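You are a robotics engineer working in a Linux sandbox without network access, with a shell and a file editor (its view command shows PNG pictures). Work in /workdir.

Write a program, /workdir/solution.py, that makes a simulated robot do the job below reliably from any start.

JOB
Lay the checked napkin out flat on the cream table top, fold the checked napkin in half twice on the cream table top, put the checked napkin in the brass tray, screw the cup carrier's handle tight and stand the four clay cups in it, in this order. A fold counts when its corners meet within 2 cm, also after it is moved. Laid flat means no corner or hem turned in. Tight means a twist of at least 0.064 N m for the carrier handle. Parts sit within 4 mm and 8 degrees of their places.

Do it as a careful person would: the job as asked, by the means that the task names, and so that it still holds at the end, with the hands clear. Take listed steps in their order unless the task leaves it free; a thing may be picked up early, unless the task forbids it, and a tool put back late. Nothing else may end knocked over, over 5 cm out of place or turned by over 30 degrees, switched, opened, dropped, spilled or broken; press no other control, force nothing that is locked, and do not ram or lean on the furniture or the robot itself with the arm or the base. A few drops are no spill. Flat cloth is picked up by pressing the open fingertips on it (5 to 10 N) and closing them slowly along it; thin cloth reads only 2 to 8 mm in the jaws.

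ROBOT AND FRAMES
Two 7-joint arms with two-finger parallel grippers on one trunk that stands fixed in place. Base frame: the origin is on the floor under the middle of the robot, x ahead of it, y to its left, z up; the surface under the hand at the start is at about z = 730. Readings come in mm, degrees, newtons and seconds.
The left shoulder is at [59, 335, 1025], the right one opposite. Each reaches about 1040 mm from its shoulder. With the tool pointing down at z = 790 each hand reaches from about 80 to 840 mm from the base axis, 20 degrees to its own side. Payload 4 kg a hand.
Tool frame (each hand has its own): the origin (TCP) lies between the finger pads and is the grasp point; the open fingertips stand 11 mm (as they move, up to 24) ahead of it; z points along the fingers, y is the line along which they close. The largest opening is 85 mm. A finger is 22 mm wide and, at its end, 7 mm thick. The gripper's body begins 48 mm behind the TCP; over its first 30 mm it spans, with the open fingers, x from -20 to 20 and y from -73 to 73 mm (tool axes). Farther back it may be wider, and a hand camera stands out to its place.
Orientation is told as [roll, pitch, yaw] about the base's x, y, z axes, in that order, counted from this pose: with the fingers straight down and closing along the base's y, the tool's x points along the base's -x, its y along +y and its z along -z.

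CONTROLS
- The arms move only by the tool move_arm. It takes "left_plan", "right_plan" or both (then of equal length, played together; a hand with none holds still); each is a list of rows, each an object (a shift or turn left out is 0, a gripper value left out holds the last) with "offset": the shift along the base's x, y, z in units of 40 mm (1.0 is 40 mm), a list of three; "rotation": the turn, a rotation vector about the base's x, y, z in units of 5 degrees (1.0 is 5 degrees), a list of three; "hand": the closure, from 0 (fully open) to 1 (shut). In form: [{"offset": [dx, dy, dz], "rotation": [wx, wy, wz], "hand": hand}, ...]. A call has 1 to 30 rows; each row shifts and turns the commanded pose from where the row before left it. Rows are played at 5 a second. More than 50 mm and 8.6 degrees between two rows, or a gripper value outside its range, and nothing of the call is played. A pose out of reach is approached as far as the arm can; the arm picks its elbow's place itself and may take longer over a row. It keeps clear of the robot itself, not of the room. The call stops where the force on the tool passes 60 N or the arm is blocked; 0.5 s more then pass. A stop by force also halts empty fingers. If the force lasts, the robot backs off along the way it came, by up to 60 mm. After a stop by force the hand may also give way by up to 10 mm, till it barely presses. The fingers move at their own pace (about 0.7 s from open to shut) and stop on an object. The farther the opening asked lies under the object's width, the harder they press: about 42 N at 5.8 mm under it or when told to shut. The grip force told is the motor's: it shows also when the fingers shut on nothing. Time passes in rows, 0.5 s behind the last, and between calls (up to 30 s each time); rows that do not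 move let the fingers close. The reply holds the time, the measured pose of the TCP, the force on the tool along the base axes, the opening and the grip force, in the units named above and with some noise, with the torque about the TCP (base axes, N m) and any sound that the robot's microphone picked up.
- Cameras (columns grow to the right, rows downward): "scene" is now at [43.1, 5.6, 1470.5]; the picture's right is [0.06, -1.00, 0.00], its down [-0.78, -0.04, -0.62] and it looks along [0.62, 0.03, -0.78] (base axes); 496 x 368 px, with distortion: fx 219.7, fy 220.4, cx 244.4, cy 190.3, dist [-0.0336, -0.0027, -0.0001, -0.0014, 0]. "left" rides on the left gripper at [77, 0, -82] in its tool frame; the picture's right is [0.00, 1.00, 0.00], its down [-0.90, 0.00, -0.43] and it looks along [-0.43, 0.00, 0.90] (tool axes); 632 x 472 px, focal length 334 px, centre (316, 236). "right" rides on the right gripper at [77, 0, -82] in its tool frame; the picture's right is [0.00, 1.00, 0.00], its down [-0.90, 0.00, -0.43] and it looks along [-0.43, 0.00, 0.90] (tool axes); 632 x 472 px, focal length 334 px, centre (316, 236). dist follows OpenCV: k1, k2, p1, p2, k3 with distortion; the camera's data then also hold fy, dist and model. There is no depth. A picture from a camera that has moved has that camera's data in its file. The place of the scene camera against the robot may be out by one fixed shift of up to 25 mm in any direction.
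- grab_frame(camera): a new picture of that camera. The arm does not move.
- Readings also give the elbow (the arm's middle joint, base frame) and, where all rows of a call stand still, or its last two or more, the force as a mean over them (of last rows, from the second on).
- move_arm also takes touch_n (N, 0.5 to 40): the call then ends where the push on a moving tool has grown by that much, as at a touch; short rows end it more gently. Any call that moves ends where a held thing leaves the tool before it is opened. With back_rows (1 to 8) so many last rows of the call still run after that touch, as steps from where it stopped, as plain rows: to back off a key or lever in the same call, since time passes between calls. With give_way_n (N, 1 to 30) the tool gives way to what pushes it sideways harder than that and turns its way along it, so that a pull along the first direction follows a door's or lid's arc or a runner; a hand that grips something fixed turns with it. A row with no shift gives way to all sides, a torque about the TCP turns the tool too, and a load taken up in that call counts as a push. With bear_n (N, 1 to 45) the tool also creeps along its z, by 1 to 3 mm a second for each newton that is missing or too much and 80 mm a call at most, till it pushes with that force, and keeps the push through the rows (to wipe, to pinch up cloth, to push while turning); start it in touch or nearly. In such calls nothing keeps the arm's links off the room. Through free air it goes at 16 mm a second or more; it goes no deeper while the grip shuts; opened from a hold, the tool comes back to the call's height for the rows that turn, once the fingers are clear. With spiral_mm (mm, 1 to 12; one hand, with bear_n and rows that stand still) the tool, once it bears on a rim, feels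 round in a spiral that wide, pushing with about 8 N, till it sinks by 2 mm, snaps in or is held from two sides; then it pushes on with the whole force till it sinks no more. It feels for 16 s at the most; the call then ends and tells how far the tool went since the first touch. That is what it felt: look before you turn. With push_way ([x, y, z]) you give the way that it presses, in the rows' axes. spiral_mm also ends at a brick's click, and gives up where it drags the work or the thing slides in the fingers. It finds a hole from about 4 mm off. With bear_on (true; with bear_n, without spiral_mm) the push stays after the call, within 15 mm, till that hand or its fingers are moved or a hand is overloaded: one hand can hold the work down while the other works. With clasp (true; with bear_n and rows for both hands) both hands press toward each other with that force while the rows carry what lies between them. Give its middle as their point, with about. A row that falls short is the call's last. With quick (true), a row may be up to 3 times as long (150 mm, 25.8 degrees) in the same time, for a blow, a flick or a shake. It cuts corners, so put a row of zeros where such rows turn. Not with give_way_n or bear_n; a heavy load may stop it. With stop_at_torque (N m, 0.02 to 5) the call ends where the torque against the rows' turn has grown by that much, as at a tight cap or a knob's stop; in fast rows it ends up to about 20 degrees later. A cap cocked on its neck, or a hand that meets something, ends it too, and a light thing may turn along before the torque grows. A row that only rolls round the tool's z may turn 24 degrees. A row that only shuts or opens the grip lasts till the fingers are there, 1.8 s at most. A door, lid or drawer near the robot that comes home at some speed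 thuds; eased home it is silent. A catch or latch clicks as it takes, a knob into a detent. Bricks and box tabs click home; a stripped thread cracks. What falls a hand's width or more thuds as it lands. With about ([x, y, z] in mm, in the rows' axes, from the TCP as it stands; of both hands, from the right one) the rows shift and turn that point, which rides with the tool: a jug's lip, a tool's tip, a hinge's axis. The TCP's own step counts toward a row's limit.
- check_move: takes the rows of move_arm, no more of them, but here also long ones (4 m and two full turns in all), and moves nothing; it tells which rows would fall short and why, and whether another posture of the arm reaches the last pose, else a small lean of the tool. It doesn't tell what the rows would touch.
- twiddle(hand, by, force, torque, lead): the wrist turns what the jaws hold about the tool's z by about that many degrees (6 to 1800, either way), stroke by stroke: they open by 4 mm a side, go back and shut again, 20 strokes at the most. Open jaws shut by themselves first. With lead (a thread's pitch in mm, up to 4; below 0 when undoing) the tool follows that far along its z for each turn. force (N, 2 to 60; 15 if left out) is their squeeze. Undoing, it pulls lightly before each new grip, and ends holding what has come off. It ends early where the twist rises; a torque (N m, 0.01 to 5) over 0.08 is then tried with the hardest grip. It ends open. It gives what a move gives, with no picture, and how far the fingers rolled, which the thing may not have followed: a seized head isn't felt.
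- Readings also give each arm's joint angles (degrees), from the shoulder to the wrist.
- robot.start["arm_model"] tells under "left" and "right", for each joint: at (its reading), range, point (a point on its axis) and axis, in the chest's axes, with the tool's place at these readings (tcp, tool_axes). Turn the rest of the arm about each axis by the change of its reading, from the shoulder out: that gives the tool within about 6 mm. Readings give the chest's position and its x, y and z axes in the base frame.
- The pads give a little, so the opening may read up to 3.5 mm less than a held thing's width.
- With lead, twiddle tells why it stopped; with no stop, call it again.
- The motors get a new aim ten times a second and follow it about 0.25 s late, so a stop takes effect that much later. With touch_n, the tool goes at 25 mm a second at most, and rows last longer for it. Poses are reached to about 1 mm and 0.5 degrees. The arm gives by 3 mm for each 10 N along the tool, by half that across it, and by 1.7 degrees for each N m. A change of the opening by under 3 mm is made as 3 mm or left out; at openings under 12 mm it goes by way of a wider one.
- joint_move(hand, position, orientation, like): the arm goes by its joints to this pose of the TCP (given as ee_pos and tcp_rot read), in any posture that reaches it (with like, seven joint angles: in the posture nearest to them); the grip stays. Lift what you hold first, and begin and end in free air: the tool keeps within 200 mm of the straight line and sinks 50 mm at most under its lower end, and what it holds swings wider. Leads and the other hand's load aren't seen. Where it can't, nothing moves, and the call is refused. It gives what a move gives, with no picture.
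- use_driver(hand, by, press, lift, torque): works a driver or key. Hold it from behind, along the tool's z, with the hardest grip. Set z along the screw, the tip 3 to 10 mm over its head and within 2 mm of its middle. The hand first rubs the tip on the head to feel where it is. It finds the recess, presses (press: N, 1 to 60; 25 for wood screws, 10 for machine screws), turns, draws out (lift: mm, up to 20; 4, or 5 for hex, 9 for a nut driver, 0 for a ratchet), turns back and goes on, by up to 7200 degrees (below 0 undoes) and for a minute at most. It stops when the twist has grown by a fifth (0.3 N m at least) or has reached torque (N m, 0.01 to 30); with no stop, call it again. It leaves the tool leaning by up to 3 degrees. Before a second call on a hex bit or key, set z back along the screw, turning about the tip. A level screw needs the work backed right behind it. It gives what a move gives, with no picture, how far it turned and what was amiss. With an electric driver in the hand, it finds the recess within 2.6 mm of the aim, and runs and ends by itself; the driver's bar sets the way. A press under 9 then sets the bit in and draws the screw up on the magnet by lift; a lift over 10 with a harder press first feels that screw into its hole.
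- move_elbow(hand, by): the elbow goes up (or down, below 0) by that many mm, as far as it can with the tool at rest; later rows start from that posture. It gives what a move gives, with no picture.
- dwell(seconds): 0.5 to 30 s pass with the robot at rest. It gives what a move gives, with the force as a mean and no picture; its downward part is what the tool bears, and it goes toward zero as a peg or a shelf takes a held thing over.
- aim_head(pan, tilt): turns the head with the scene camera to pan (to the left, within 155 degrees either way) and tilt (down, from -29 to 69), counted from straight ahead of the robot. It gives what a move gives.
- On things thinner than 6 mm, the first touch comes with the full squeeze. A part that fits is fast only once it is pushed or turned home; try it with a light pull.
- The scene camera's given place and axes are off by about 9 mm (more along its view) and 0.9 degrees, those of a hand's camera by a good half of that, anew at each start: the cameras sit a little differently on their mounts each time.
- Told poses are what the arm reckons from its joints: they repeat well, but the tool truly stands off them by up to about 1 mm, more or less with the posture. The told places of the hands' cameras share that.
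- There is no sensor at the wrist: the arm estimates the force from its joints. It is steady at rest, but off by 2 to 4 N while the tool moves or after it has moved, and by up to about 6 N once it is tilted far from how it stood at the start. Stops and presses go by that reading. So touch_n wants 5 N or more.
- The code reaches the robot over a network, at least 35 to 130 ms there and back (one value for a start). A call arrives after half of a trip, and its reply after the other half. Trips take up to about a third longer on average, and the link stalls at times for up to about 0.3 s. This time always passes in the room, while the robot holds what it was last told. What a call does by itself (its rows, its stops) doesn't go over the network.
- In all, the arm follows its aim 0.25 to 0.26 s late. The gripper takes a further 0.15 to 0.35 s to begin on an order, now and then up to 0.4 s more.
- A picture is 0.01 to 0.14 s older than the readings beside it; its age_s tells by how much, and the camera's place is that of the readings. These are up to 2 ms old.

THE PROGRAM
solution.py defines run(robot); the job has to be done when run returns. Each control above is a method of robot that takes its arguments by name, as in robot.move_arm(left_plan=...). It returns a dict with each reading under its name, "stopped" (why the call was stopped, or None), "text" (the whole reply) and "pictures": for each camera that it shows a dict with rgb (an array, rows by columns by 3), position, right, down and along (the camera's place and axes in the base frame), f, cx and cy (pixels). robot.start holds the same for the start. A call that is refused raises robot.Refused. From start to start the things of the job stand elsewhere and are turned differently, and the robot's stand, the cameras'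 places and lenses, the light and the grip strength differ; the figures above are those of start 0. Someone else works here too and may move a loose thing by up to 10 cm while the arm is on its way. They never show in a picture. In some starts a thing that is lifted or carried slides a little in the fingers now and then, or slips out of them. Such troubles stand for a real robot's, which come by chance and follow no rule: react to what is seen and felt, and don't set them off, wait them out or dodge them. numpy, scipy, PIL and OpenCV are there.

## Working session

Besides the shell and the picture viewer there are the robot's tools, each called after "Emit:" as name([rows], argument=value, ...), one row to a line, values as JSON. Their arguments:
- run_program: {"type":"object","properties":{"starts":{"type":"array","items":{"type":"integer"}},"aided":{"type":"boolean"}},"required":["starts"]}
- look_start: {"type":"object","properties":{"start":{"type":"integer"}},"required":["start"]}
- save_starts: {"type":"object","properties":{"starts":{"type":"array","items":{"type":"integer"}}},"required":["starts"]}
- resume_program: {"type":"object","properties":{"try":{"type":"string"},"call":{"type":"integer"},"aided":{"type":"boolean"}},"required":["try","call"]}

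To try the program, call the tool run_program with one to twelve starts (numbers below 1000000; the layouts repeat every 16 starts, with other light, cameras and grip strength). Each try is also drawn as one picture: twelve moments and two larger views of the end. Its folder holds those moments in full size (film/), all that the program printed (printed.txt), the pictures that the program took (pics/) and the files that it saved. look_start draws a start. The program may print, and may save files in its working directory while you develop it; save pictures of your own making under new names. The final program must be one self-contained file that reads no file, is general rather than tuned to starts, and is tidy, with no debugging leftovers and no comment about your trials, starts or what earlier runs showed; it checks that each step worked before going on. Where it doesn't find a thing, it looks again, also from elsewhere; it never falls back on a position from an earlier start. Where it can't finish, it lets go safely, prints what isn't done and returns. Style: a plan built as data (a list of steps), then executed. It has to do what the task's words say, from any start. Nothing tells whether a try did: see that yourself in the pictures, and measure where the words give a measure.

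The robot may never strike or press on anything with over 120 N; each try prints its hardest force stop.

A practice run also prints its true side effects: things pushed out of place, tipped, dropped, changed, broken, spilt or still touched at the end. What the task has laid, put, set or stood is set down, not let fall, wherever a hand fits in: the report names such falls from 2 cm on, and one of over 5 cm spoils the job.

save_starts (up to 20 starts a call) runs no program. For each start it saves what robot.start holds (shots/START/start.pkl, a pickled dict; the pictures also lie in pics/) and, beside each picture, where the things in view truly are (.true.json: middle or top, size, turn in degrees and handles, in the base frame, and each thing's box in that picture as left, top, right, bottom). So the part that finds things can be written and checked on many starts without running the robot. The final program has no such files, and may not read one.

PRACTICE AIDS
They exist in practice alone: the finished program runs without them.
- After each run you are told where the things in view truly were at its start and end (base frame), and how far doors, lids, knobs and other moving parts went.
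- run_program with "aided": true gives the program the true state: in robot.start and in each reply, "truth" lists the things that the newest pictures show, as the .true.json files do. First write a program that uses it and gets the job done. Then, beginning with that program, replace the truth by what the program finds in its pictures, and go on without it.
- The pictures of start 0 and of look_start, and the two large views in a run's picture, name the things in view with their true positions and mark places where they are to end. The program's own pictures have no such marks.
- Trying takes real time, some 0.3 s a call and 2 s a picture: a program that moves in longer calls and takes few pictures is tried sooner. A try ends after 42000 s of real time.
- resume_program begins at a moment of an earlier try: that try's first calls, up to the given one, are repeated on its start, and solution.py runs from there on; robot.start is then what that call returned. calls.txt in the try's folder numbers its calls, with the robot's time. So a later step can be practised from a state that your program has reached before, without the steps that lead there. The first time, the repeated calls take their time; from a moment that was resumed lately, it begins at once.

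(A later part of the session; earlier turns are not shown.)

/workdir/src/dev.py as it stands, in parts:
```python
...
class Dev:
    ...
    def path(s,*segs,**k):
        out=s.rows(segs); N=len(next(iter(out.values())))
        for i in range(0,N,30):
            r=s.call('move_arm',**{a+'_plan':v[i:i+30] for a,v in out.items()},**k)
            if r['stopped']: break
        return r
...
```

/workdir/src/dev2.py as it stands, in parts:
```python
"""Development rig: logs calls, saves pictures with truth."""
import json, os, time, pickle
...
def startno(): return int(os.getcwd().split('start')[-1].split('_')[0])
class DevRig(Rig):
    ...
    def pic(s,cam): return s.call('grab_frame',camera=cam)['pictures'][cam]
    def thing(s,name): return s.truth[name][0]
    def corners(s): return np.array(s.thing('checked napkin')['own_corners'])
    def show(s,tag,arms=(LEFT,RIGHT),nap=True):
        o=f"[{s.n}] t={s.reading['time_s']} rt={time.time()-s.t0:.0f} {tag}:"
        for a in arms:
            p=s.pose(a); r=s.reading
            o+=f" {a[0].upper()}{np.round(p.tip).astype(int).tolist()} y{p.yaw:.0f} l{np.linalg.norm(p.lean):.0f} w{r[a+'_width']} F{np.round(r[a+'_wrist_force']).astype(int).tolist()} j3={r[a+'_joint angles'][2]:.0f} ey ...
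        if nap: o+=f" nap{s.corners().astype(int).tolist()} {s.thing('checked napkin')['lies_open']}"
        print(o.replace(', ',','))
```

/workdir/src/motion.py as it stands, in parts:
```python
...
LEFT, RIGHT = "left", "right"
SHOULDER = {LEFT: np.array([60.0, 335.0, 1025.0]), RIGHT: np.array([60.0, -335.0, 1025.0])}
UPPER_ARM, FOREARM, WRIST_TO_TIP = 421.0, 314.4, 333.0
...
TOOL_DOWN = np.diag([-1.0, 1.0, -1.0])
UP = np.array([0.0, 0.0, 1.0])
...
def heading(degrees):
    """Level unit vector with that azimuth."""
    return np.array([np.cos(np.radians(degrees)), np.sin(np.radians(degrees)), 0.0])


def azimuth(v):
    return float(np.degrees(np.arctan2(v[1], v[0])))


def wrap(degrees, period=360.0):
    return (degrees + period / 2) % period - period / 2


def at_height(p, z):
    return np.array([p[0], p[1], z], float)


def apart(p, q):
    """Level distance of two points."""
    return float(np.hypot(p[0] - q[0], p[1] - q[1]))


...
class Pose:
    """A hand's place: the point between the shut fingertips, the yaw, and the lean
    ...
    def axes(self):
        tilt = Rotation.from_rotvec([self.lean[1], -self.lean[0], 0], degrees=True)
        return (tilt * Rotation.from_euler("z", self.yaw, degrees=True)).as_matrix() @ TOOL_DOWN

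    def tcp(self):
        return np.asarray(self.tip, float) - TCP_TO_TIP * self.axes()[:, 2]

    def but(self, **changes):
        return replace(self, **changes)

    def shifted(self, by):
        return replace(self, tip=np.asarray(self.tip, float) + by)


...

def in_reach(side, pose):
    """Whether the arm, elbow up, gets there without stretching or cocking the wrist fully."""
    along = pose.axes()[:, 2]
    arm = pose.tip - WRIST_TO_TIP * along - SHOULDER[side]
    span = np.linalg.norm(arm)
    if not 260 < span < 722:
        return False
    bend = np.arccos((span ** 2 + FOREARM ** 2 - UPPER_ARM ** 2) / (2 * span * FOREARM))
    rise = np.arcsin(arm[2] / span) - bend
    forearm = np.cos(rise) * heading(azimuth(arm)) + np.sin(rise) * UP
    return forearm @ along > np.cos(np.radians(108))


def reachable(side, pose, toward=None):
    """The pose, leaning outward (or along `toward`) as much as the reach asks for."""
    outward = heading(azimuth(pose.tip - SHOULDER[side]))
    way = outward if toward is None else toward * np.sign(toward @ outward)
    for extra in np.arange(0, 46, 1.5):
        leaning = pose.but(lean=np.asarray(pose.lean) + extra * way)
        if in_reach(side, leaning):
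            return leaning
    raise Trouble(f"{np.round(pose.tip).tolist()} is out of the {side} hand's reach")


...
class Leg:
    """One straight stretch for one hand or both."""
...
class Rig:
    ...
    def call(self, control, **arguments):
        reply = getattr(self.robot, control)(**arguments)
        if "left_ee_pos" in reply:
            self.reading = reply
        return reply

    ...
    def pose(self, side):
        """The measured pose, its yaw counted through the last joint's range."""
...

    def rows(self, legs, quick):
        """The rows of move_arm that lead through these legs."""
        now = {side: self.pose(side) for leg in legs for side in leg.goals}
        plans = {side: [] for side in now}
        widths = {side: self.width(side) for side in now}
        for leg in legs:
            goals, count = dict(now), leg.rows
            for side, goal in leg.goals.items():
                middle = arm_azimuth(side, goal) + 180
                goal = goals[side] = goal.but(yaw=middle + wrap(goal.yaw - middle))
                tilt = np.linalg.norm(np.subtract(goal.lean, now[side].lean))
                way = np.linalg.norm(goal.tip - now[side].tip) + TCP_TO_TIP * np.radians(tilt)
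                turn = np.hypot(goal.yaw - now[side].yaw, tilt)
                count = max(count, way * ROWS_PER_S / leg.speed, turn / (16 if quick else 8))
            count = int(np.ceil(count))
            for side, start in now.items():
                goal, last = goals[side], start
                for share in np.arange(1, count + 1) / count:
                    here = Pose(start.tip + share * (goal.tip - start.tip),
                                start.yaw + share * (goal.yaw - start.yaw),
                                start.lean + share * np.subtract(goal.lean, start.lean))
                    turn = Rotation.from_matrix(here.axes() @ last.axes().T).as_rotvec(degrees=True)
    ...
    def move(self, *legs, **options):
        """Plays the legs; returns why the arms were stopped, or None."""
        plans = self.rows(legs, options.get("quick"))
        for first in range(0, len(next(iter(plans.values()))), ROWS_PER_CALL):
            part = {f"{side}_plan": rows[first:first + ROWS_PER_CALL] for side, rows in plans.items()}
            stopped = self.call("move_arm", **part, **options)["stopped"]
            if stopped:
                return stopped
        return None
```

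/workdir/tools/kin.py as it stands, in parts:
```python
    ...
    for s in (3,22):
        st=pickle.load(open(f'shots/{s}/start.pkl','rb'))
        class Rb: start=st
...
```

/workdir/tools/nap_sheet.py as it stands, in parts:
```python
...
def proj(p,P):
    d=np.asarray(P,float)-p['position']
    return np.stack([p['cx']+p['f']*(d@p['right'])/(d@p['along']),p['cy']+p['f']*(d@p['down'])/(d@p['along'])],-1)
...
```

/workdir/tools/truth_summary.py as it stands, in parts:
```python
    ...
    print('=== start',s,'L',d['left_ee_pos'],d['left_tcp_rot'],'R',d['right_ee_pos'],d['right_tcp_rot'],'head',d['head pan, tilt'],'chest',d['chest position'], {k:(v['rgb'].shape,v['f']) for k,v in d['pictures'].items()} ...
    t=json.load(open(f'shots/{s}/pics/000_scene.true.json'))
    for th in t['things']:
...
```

View /workdir/viz/a.png

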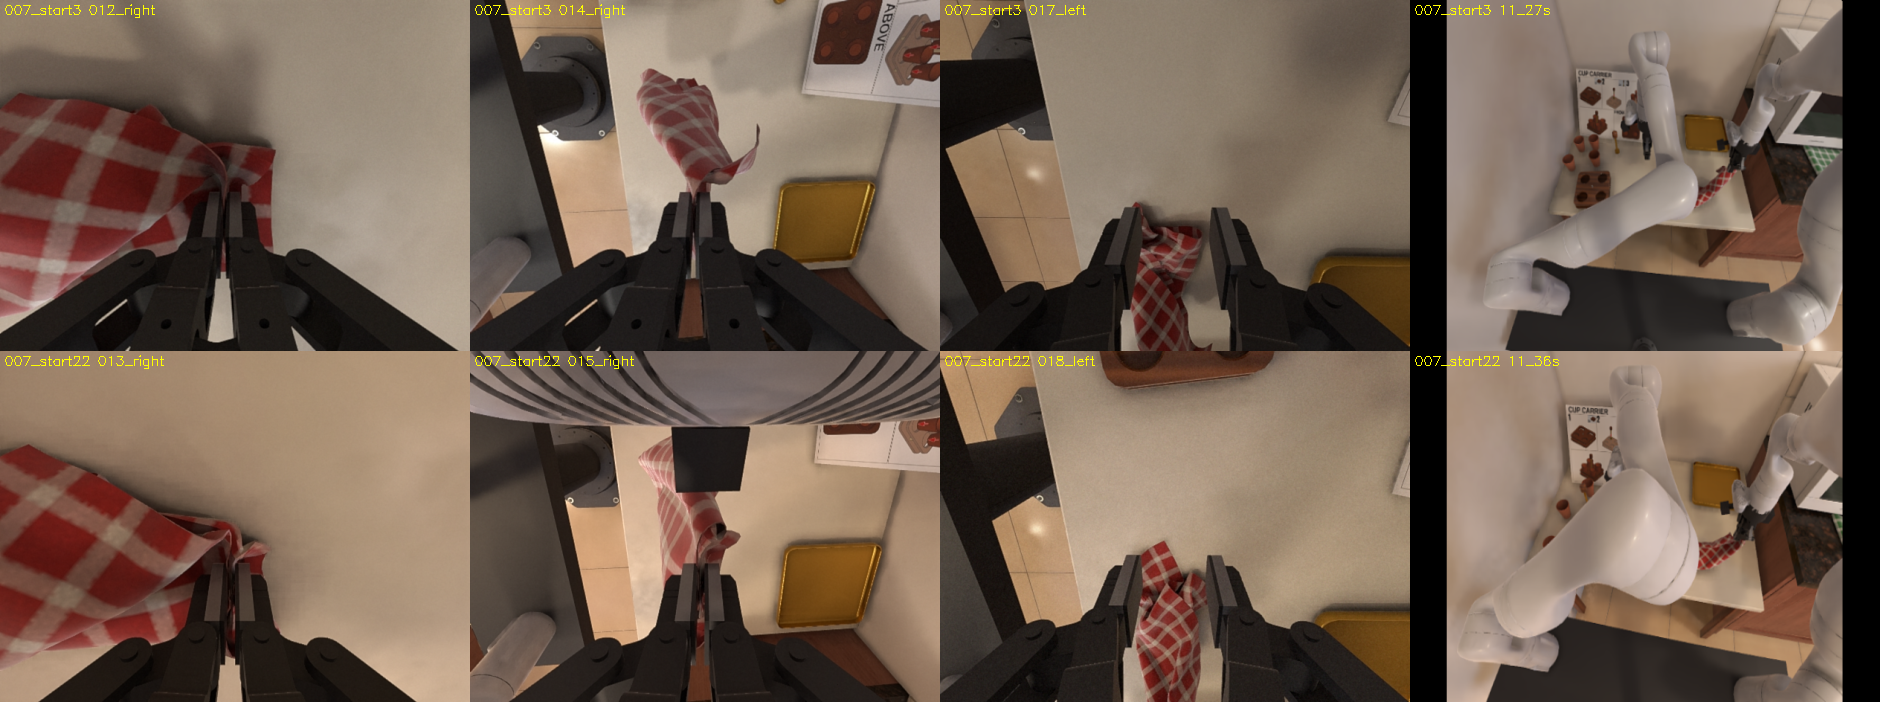

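```bash
cd /workdir; cat > tools/nap_end.py <<'EOF'
import json,pickle,numpy as np,cv2
from PIL import Image
def proj(p,P):
    d=np.asarray(P,float)-p['position']
    return np.stack([p['cx']+p['f']*(d@p['right'])/(d@p['along']),p['cy']+p['f']*(d@p['down'])/(d@p['along'])],-1)
tiles=[]
for L in range(16):
    best=None
    for s in (L,L+16):
        d=pickle.load(open(f'shots/{s}/start.pkl','rb'))
        t=json.load(open(f'shots/{s}/pics/000_scene.true.json'))['things']
        c=np.array(t[0]['own_corners'][0])
        for cam in('left','right'):
            p=d['pictures'][cam]
            N=300;sc=0.45
            u,v=np.meshgrid(np.arange(N),np.arange(N))
            P=np.stack([c[0]-25-(v-N/2)*sc,c[1]-20-(u-N/2)*sc,np.full(u.shape,733.)],-1)
            q=proj(p,P).astype(np.float32)
            im=cv2.remap(p['rgb'],q[...,0],q[...,1],cv2.INTER_CUBIC)
            score=(im.max(2)>75).mean()-0.0002*np.linalg.norm(c-p['position'])
            if best is None or score>best[0]: best=(score,im,c)
    im=best[1]; cv2.putText(im,f'{L} z{best[2][2]}',(5,20),0,0.6,(255,255,0))
    tiles.append(im)
Image.fromarray(np.vstack([np.hstack(tiles[i*6:i*6+6]+[np.zeros_like(im)]*(2 if i==2 else 0)) for i in range(3)])).save('viz/a.png')
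EOF
python3 tools/nap_end.py
```

```text
(no output)
```

View /workdir/viz/a.png

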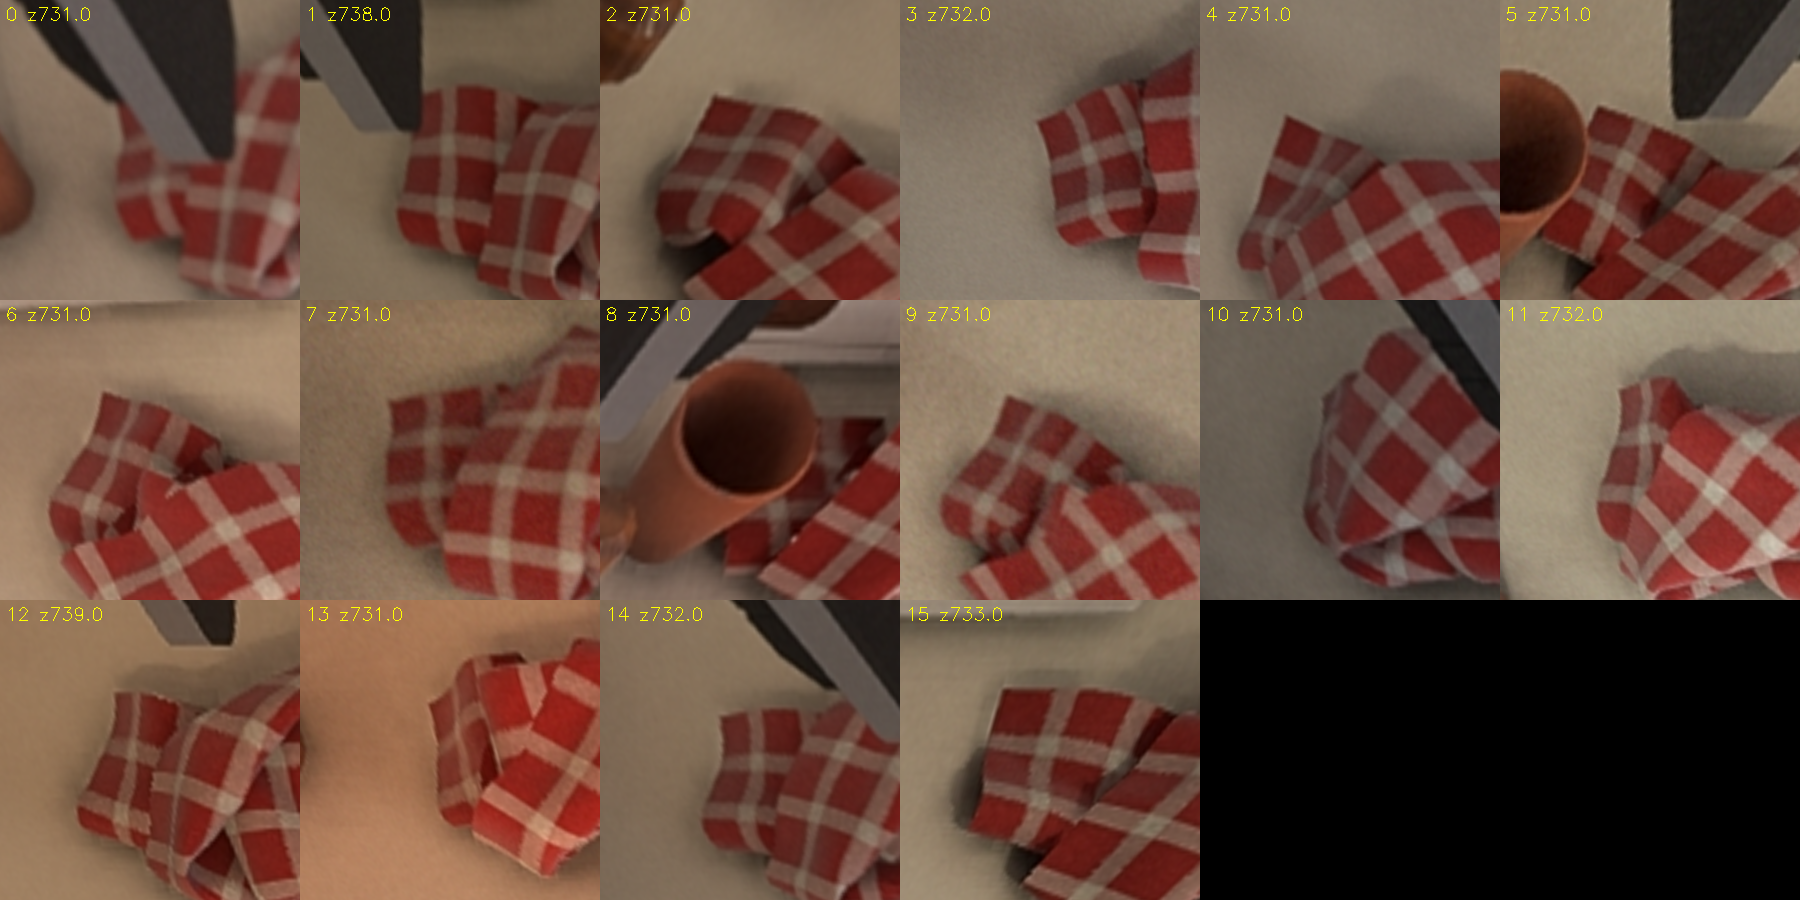

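```bash
cd /workdir
python3 - <<'EOF'
import re
s=open('/workdir/src/motion.py').read()
old=s[s.index('def in_reach'):s.index('def reachable')]
new='''def posture(side, pose):
    """Rough joint angles for the pose with the elbow straight up; None if out of reach."""
    along = pose.axes()[:, 2]
    arm = pose.tip - WRIST_TO_TIP * along - SHOULDER[side]
    span = np.linalg.norm(arm)
    if not 260 < span < 724:
        return None
    bend = np.degrees(np.arccos((span ** 2 - UPPER_ARM ** 2 - FOREARM ** 2) / (2 * UPPER_ARM * FOREARM)))
    lift = np.degrees(np.arccos(arm[2] / span) - np.arcsin(FOREARM * np.sin(np.radians(bend)) / span))
    slope = np.radians(lift + bend)
    forearm = np.sin(slope) * heading(azimuth(arm)) + np.cos(slope) * UP
    cock = np.degrees(np.arccos(forearm @ along))
    if cock > 108:
        return None
    mirror = -1 if side == LEFT else 1
    roll = wrap(pose.yaw - azimuth(arm) - 180)
    return [float(q) for q in (mirror * azimuth(arm), lift, 0, bend, 0, cock, mirror * roll)]


'''
s=s.replace(old,new).replace("if in_reach(side, leaning):","if posture(side, leaning):")
s=s.replace("def rows(self, legs, quick):","def rows(self, legs):").replace("turn / (16 if quick else 8))","turn / 8.4)").replace('self.rows(legs, options.get("quick"))','self.rows(legs)')
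s+='''
    def swing(self, side, pose):
        """Takes a free hand to the pose by its joints, ending with the elbow up."""
        turn = Rotation.from_matrix(pose.axes() @ TOOL_DOWN).as_euler("xyz", degrees=True)
        return self.call("joint_move", hand=side, position=pose.tcp().tolist(),
                         orientation=turn.tolist(), like=posture(side, pose))["stopped"]
'''
open('/workdir/src/motion.py','w').write(s)
EOF
cat > src/exp.py <<'EOF'
from dev2 import *
Z=730.
def pinch(d,poses,force=7,rows=5):
    d.move(Leg({s:p.but(tip=at_height(p.tip,Z+60)) for s,p in poses.items()}),Leg({s:p.but(tip=at_height(p.tip,Z+6)) for s,p in poses.items()},speed=140))
    now={s:d.pose(s) for s in poses}
    d.move(Leg(now,rows=1),Leg({s:p.but(width=0) for s,p in now.items()},rows=rows),bear_n=force)
def near_yaw(d,s,yaw):
    cur=d.pose(s).yaw
    return cur+wrap(yaw-cur,180)
def both(d,centre,span,yaws,width=None,lean=(0,0,0)):
    return {LEFT:reachable(LEFT,Pose(centre+[0,span/2,0],yaws[0],lean,width)),RIGHT:reachable(RIGHT,Pose(centre-[0,span/2,0],yaws[1],lean,width))}
def tray_back(d,T):
    tr=d.thing('brass tray'); th=wrap(tr['yaw'],90); c=np.array(tr['centre'])
    g=Pose(at_height(c-121*heading(th),800),th-90,width=36)
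    d.move(Leg({RIGHT:g}),Leg({RIGHT:g.but(tip=at_height(g.tip,740))},speed=150),Leg({RIGHT:g.but(tip=at_height(g.tip,740),width=0)}))
    goal=reachable(RIGHT,Pose(at_height([T[0]+62,c[1]],740),-90))
    d.move(Leg({RIGHT:goal},speed=160),Leg({RIGHT:goal},rows=1),Leg({RIGHT:goal.but(width=30)}),Leg({RIGHT:goal.shifted([0,0,70])}))
EOF
cat > solution.py <<'EOF'
import sys; sys.path.insert(0,'/workdir/src')
from exp import *
def run(robot):
    d=DevRig(robot); v=startno()//16
    T=at_height(d.thing('cream table top')['top'],0)
    def P(x,y,z): return T+[x,y,Z+z]
    d.swing(LEFT,Pose(np.array([480,200,1000.]),90)); d.show('swingL',nap=0)
    d.swing(RIGHT,Pose(np.array([480,-250,900.]),270)); d.show('swingR',nap=0)
    tray_back(d,T); d.show('tray',[RIGHT],0)
    cs=d.corners(); ax=azimuth(cs[0]-cs[2])+26
    pr=Pose(cs[2]+17*heading(ax-45),near_yaw(d,RIGHT,ax-45),width=30)
    if v==0: pl=Pose(cs[0]-17*heading(ax-45),near_yaw(d,LEFT,ax-45),width=30)
    else: pl=Pose(cs[0]-22*heading(ax-45),near_yaw(d,LEFT,ax+45),width=24)
    pinch(d,{LEFT:reachable(LEFT,pl,heading(pl.yaw)),RIGHT:reachable(RIGHT,pr,heading(pr.yaw))}); d.pic(LEFT); d.show('pinched')
    l,r=d.pose(LEFT),d.pose(RIGHT)
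    yaws=(90,270) if v==0 else (l.yaw+wrap(180-l.yaw,180),270)
    d.move(Leg({LEFT:l.shifted([0,-20,120]),RIGHT:r.shifted([0,-20,120])},speed=200),Leg(both(d,P(-250,-150,340),300,yaws))); d.pic('scene'); d.show('up')
    st=d.move(Leg(both(d,P(-250,-150,340),480,yaws),speed=25),touch_n=5); d.pic('scene'); d.show('stretch'); print(st)
    span=apart(d.pose(LEFT).tip,d.pose(RIGHT).tip)-6
    d.move(Leg(both(d,P(-280,-170,300),span,yaws),speed=150),Leg(both(d,P(-60,-170,70),span,yaws),speed=150),Leg(both(d,P(20,-170,8),span,yaws),speed=150),Leg(both(d,P(20,-170,8),span,yaws,30)),Leg(both(d,P(20,-170,8),span,yaws),rows=2),Leg(both(d,P(20,-170,60),span,yaws)))
    d.move(Leg({LEFT:Pose(P(-130,130,330),90),RIGHT:Pose(P(-130,-300,330),270,width=85)})); d.pic(RIGHT); d.show('laid')
EOF
```

```text
(no output)
```

Emit:
run_program(starts=[3,22], aided=true)

```text
start 3: the program ran to its end; ended at 38 s after 14 calls; force stops 0; side effects: none; picture: runs/008_start3/film.png
truly, at the start (base frame, mm): checked napkin middle [605.0, -3.0, 746.0], its own corners [[613.0, 113.0, 732.0], [589.0, 2.0, 730.0], [608.0, -122.0, 731.0], [643.0, 27.0, 730.0]], 17% lying open; cream table top top [670.0, 10.0, 730.0], turned -90.0 degrees; tea tray top [634.0, -299.0, 734.0], turned -104.0 degrees; cup carrier middle [458.0, 289.0, 753.0], turned -83.0 degrees; clay tea cup middle [569.0, 437.0, 762.0], turned 108.0 degrees; clay tea cup middle [604.0, 310.0, 762.0], turned 124.0 degrees; clay tea cup middle [685.0, 416.0, 762.0], turned -91.0 degrees; clay tea cup middle [702.0, 338.0, 762.0], turned -90.0 degrees; carrier handle middle [686.0, 210.0, 793.0], turned -114.0 degrees; brass tray middle [634.0, -299.0, 741.0], turned -104.0 degrees; carrier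 leaflet middle [862.0, 238.0, 863.0], turned -93.0 degrees
truly, at the end (base frame, mm): checked napkin middle [644.0, -212.0, 734.0], its own corners [[728.0, 10.0, 733.0], [460.0, -182.0, 731.0], [695.0, -384.0, 743.0], [595.0, -257.0, 731.0]], 58% lying open; cream table top top [670.0, 10.0, 730.0], turned -90.0 degrees; tea tray top [852.0, -299.0, 734.0], turned -90.0 degrees; cup carrier middle [458.0, 289.0, 753.0], turned -83.0 degrees; clay tea cup middle [569.0, 437.0, 762.0], turned 108.0 degrees; clay tea cup middle [604.0, 310.0, 762.0], turned 124.0 degrees; clay tea cup middle [685.0, 416.0, 762.0], turned -91.0 degrees; clay tea cup middle [702.0, 338.0, 762.0], turned -90.0 degrees; carrier handle middle [686.0, 210.0, 793.0], turned -114.0 degrees; microwave door middle [628.0, -704.0, 1051.0], turned to 0.0 degrees (shut 0.0, open 100.0); carrier leaflet middle [862.0, 238.0, 863.0], turned -93.0 degrees
truly, parts that move: microwave turntable turns from 0 (shut) to 90 (open) degrees: 0 at the start, 0 to 0 on the way, 0 at the end; microwave door turns from 0 (shut) to 100 (open) degrees: 0 at the start, 0 to 0 on the way, 0 at the end
[1] t=4.9 rt=11 swingL: L[480,200,1000] y90 l0 w85.1 F[-1,1,0] j3=-0 ey=295 R[531,-118,955] y360 l0 w85.1 F[1,1,0] j3=-34 ey=-315
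[2] t=8.8 rt=19 swingR: L[480,200,1000] y90 l0 w85.1 F[0,0,0] j3=-0 ey=295 R[480,-250,900] y270 l0 w85.1 F[0,2,0] j3=-1 ey=-307
[4] t=14.9 rt=37 tray: R[731,-299,810] y270 l0 w30.0 F[1,1,-1] j3=-2 ey=-323
[7] t=21.6 rt=92 pinched: L[609,97,732] y70 l0 w1.7 F[-2,1,7] j3=-4 ey=211 R[616,-106,732] y249 l0 w2.0 F[-1,0,8] j3=4 ey=-194 nap[[613,112,737],[589,2,730],[611,-119,741],[650,25,731]] 0.16
[9] t=25.4 rt=144 up: L[419,10,1066] y90 l0 w1.7 F[0,-1,0] j3=-2 ey=225 R[419,-290,1064] y270 l0 w2.0 F[0,0,-2] j3=-1 ey=-330 nap[[419,25,1071],[380,-141,804],[419,-305,1074],[456,-248,959]] 0.16
[11] t=28.8 rt=180 stretch: L[420,65,1068] y90 l0 w1.7 F[0,-2,0] j3=-1 ey=257 R[421,-345,1068] y270 l0 w2.0 F[1,3,0] j3=3 ey=-336 nap[[420,80,1073],[413,-153,837],[420,-360,1077],[439,-221,971]] 0.1
stopped in row 14 (right hand): the force on the tool changed by as much as was asked; the commanded pose now lies on the row's line, as far along as the tool got
[14] t=38.0 rt=242 laid: L[541,139,1060] y90 l0 w30.8 F[-2,0,1] j3=-3 ey=265 R[540,-289,1059] y270 l0 w84.8 F[-1,1,1] j3=3 ey=-316 nap[[728,10,733],[460,-182,731],[695,-384,743],[595,-257,731]] 0.58

start 22: the program ran to its end; ended at 45 s after 14 calls; force stops 0; side effects: none; picture: runs/008_start22/film.png
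truly, at the start (base frame, mm): checked napkin middle [600.0, 60.0, 744.0], its own corners [[685.0, 146.0, 731.0], [582.0, 100.0, 731.0], [510.0, -40.0, 731.0], [644.0, 30.0, 733.0]], 17% lying open; cream table top top [620.0, 60.0, 730.0], turned -90.0 degrees; tea tray top [544.0, -261.0, 734.0], turned -93.0 degrees; cup carrier middle [456.0, 259.0, 753.0], turned -174.0 degrees; clay tea cup middle [533.0, 439.0, 762.0], turned -114.0 degrees; clay tea cup middle [642.0, 255.0, 762.0], turned -108.0 degrees; clay tea cup middle [371.0, 427.0, 762.0], turned 178.0 degrees; clay tea cup middle [659.0, 364.0, 762.0], turned -91.0 degrees; carrier handle middle [588.0, 349.0, 793.0], turned -87.0 degrees; brass tray middle [544.0, -261.0, 741.0], turned -93.0 degrees; carrier leaflet middle [812.0, 274.0, 863.0], turned -87.0 degrees
truly, at the end (base frame, mm): checked napkin middle [486.0, -323.0, 740.0], its own corners [[344.0, -237.0, 731.0], [393.0, -364.0, 731.0], [658.0, -350.0, 750.0], [542.0, -354.0, 731.0]], 31% lying open; cream table top top [620.0, 60.0, 730.0], turned -90.0 degrees; tea tray top [804.0, -260.0, 734.0], turned -90.0 degrees; cup carrier middle [456.0, 259.0, 753.0], turned -174.0 degrees; clay tea cup middle [533.0, 439.0, 762.0], turned -114.0 degrees; clay tea cup middle [642.0, 255.0, 762.0], turned -108.0 degrees; clay tea cup middle [371.0, 427.0, 762.0], turned 178.0 degrees; clay tea cup middle [659.0, 364.0, 762.0], turned -91.0 degrees; carrier handle middle [588.0, 349.0, 793.0], turned -87.0 degrees; carrier leaflet middle [812.0, 274.0, 863.0], turned -87.0 degrees; microwave door middle [578.0, -654.0, 1051.0], turned to 0.0 degrees (shut 0.0, open 100.0)
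truly, parts that move: microwave door turns from 0 (shut) to 100 (open) degrees: 0 at the start, 0 to 0 on the way, 0 at the end; microwave turntable turns from 0 (shut) to 90 (open) degrees: 0 at the start, 0 to 0 on the way, 0 at the end
[1] t=12.2 rt=25 swingL: L[480,200,1000] y90 l0 w85.2 F[1,0,0] j3=-1 ey=296 R[536,-88,983] y360 l0 w85.2 F[0,0,0] j3=-30 ey=-290
[2] t=16.0 rt=33 swingR: L[480,200,1000] y90 l0 w85.2 F[1,-1,0] j3=-0 ey=295 R[480,-250,900] y270 l0 w85.2 F[1,-1,-2] j3=-2 ey=-308
[4] t=22.5 rt=52 tray: R[682,-261,810] y270 l0 w30.0 F[2,-1,-2] j3=-1 ey=-302
[7] t=28.6 rt=116 pinched: L[666,135,732] y118 l1 w0.0 F[0,-1,7] j3=6 ey=209 R[526,-30,732] y208 l0 w2.0 F[-2,0,8] j3=13 ey=-120 nap[[689,142,736],[588,104,730],[515,-36,745],[648,28,731]] 0.18
[9] t=31.8 rt=162 up: L[370,61,1067] y180 l1 w0.0 F[0,0,1] j3=30 ey=238 R[369,-241,1065] y270 l0 w2.0 F[1,-1,-2] j3=7 ey=-331 nap[[394,-183,731],[343,-247,757],[368,-255,1077],[381,-261,924]] 0.08
[11] t=36.0 rt=201 stretch: L[370,149,1070] y180 l0 w0.0 F[1,0,-1] j3=32 ey=291 R[371,-329,1071] y270 l0 w2.0 F[1,-2,-1] j3=14 ey=-336 nap[[381,-219,731],[341,-355,765],[371,-343,1083],[369,-354,932]] 0.09
None
[14] t=44.8 rt=261 laid: L[490,190,1060] y90 l0 w30.0 F[1,0,1] j3=6 ey=283 R[490,-240,1061] y270 l0 w84.8 F[0,-1,-1] j3=17 ey=-284 nap[[344,-237,731],[393,-364,731],[658,-350,750],[542,-354,731]] 0.31
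```

```bash
cd /workdir && ls -la . src tools runs 2>/dev/null | head -120
```

```text
.:
total 48
drwxr-xr-x 10 agent agent 4096 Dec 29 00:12 .
drwxr-xr-x 22 root  root  4096 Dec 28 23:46 ..
drwx------  3 agent agent 4096 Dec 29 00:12 .config
drwxr-xr-x  2 agent agent 4096 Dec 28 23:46 pics
drwxr-xr-x 16 agent agent 4096 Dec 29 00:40 runs
drwxr-xr-x 38 agent agent 4096 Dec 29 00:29 shots
-rw-r--r--  1 agent agent 1628 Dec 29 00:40 solution.py
drwxr-xr-x  3 agent agent 4096 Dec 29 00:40 src
drwxr-xr-x  3 agent agent 4096 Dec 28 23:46 start0
drwxr-xr-x  2 agent agent 4096 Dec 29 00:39 tools
drwxr-xr-x  2 agent agent 4096 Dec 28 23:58 viz

runs:
total 64
drwxr-xr-x 16 agent agent 4096 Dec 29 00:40 .
drwxr-xr-x 10 agent agent 4096 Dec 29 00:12 ..
drwxr-xr-x  4 agent agent 4096 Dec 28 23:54 002_start3
drwxr-xr-x  4 agent agent 4096 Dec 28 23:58 003_start3
drwxr-xr-x  4 agent agent 4096 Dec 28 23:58 003_start5
drwxr-xr-x  4 agent agent 4096 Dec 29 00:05 004_start19
drwxr-xr-x  4 agent agent 4096 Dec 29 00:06 004_start3
drwxr-xr-x  4 agent agent 4096 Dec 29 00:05 004_start35
drwxr-xr-x  4 agent agent 4096 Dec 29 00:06 004_start51
drwxr-xr-x  4 agent agent 4096 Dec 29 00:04 004_start67
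drwxr-xr-x  4 agent agent 4096 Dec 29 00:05 004_start83
drwxr-xr-x  4 agent agent 4096 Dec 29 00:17 005_start51
drwxr-xr-x  5 agent agent 4096 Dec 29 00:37 007_start22
drwxr-xr-x  5 agent agent 4096 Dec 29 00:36 007_start3
drwxr-xr-x  5 agent agent 4096 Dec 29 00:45 008_start22
drwxr-xr-x  5 agent agent 4096 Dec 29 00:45 008_start3

src:
total 32
drwxr-xr-x  3 agent agent 4096 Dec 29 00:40 .
drwxr-xr-x 10 agent agent 4096 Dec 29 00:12 ..
drwxr-xr-x  2 agent agent 4096 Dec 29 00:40 __pycache__
-rw-r--r--  1 agent agent 3781 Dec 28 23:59 dev.py
-rw-r--r--  1 agent agent 1827 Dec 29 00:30 dev2.py
-rw-r--r--  1 agent agent 1122 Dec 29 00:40 exp.py
-rw-r--r--  1 agent agent 7907 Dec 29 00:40 motion.py

tools:
total 28
drwxr-xr-x  2 agent agent 4096 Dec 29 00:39 .
drwxr-xr-x 10 agent agent 4096 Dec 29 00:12 ..
-rw-r--r--  1 agent agent 1465 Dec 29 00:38 kin.py
-rw-r--r--  1 agent agent 1194 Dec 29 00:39 nap_end.py
-rw-r--r--  1 agent agent 1097 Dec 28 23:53 nap_sheet.py
-rw-r--r--  1 agent agent  545 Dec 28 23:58 sheet.py
-rw-r--r--  1 agent agent  540 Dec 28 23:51 truth_summary.py
```

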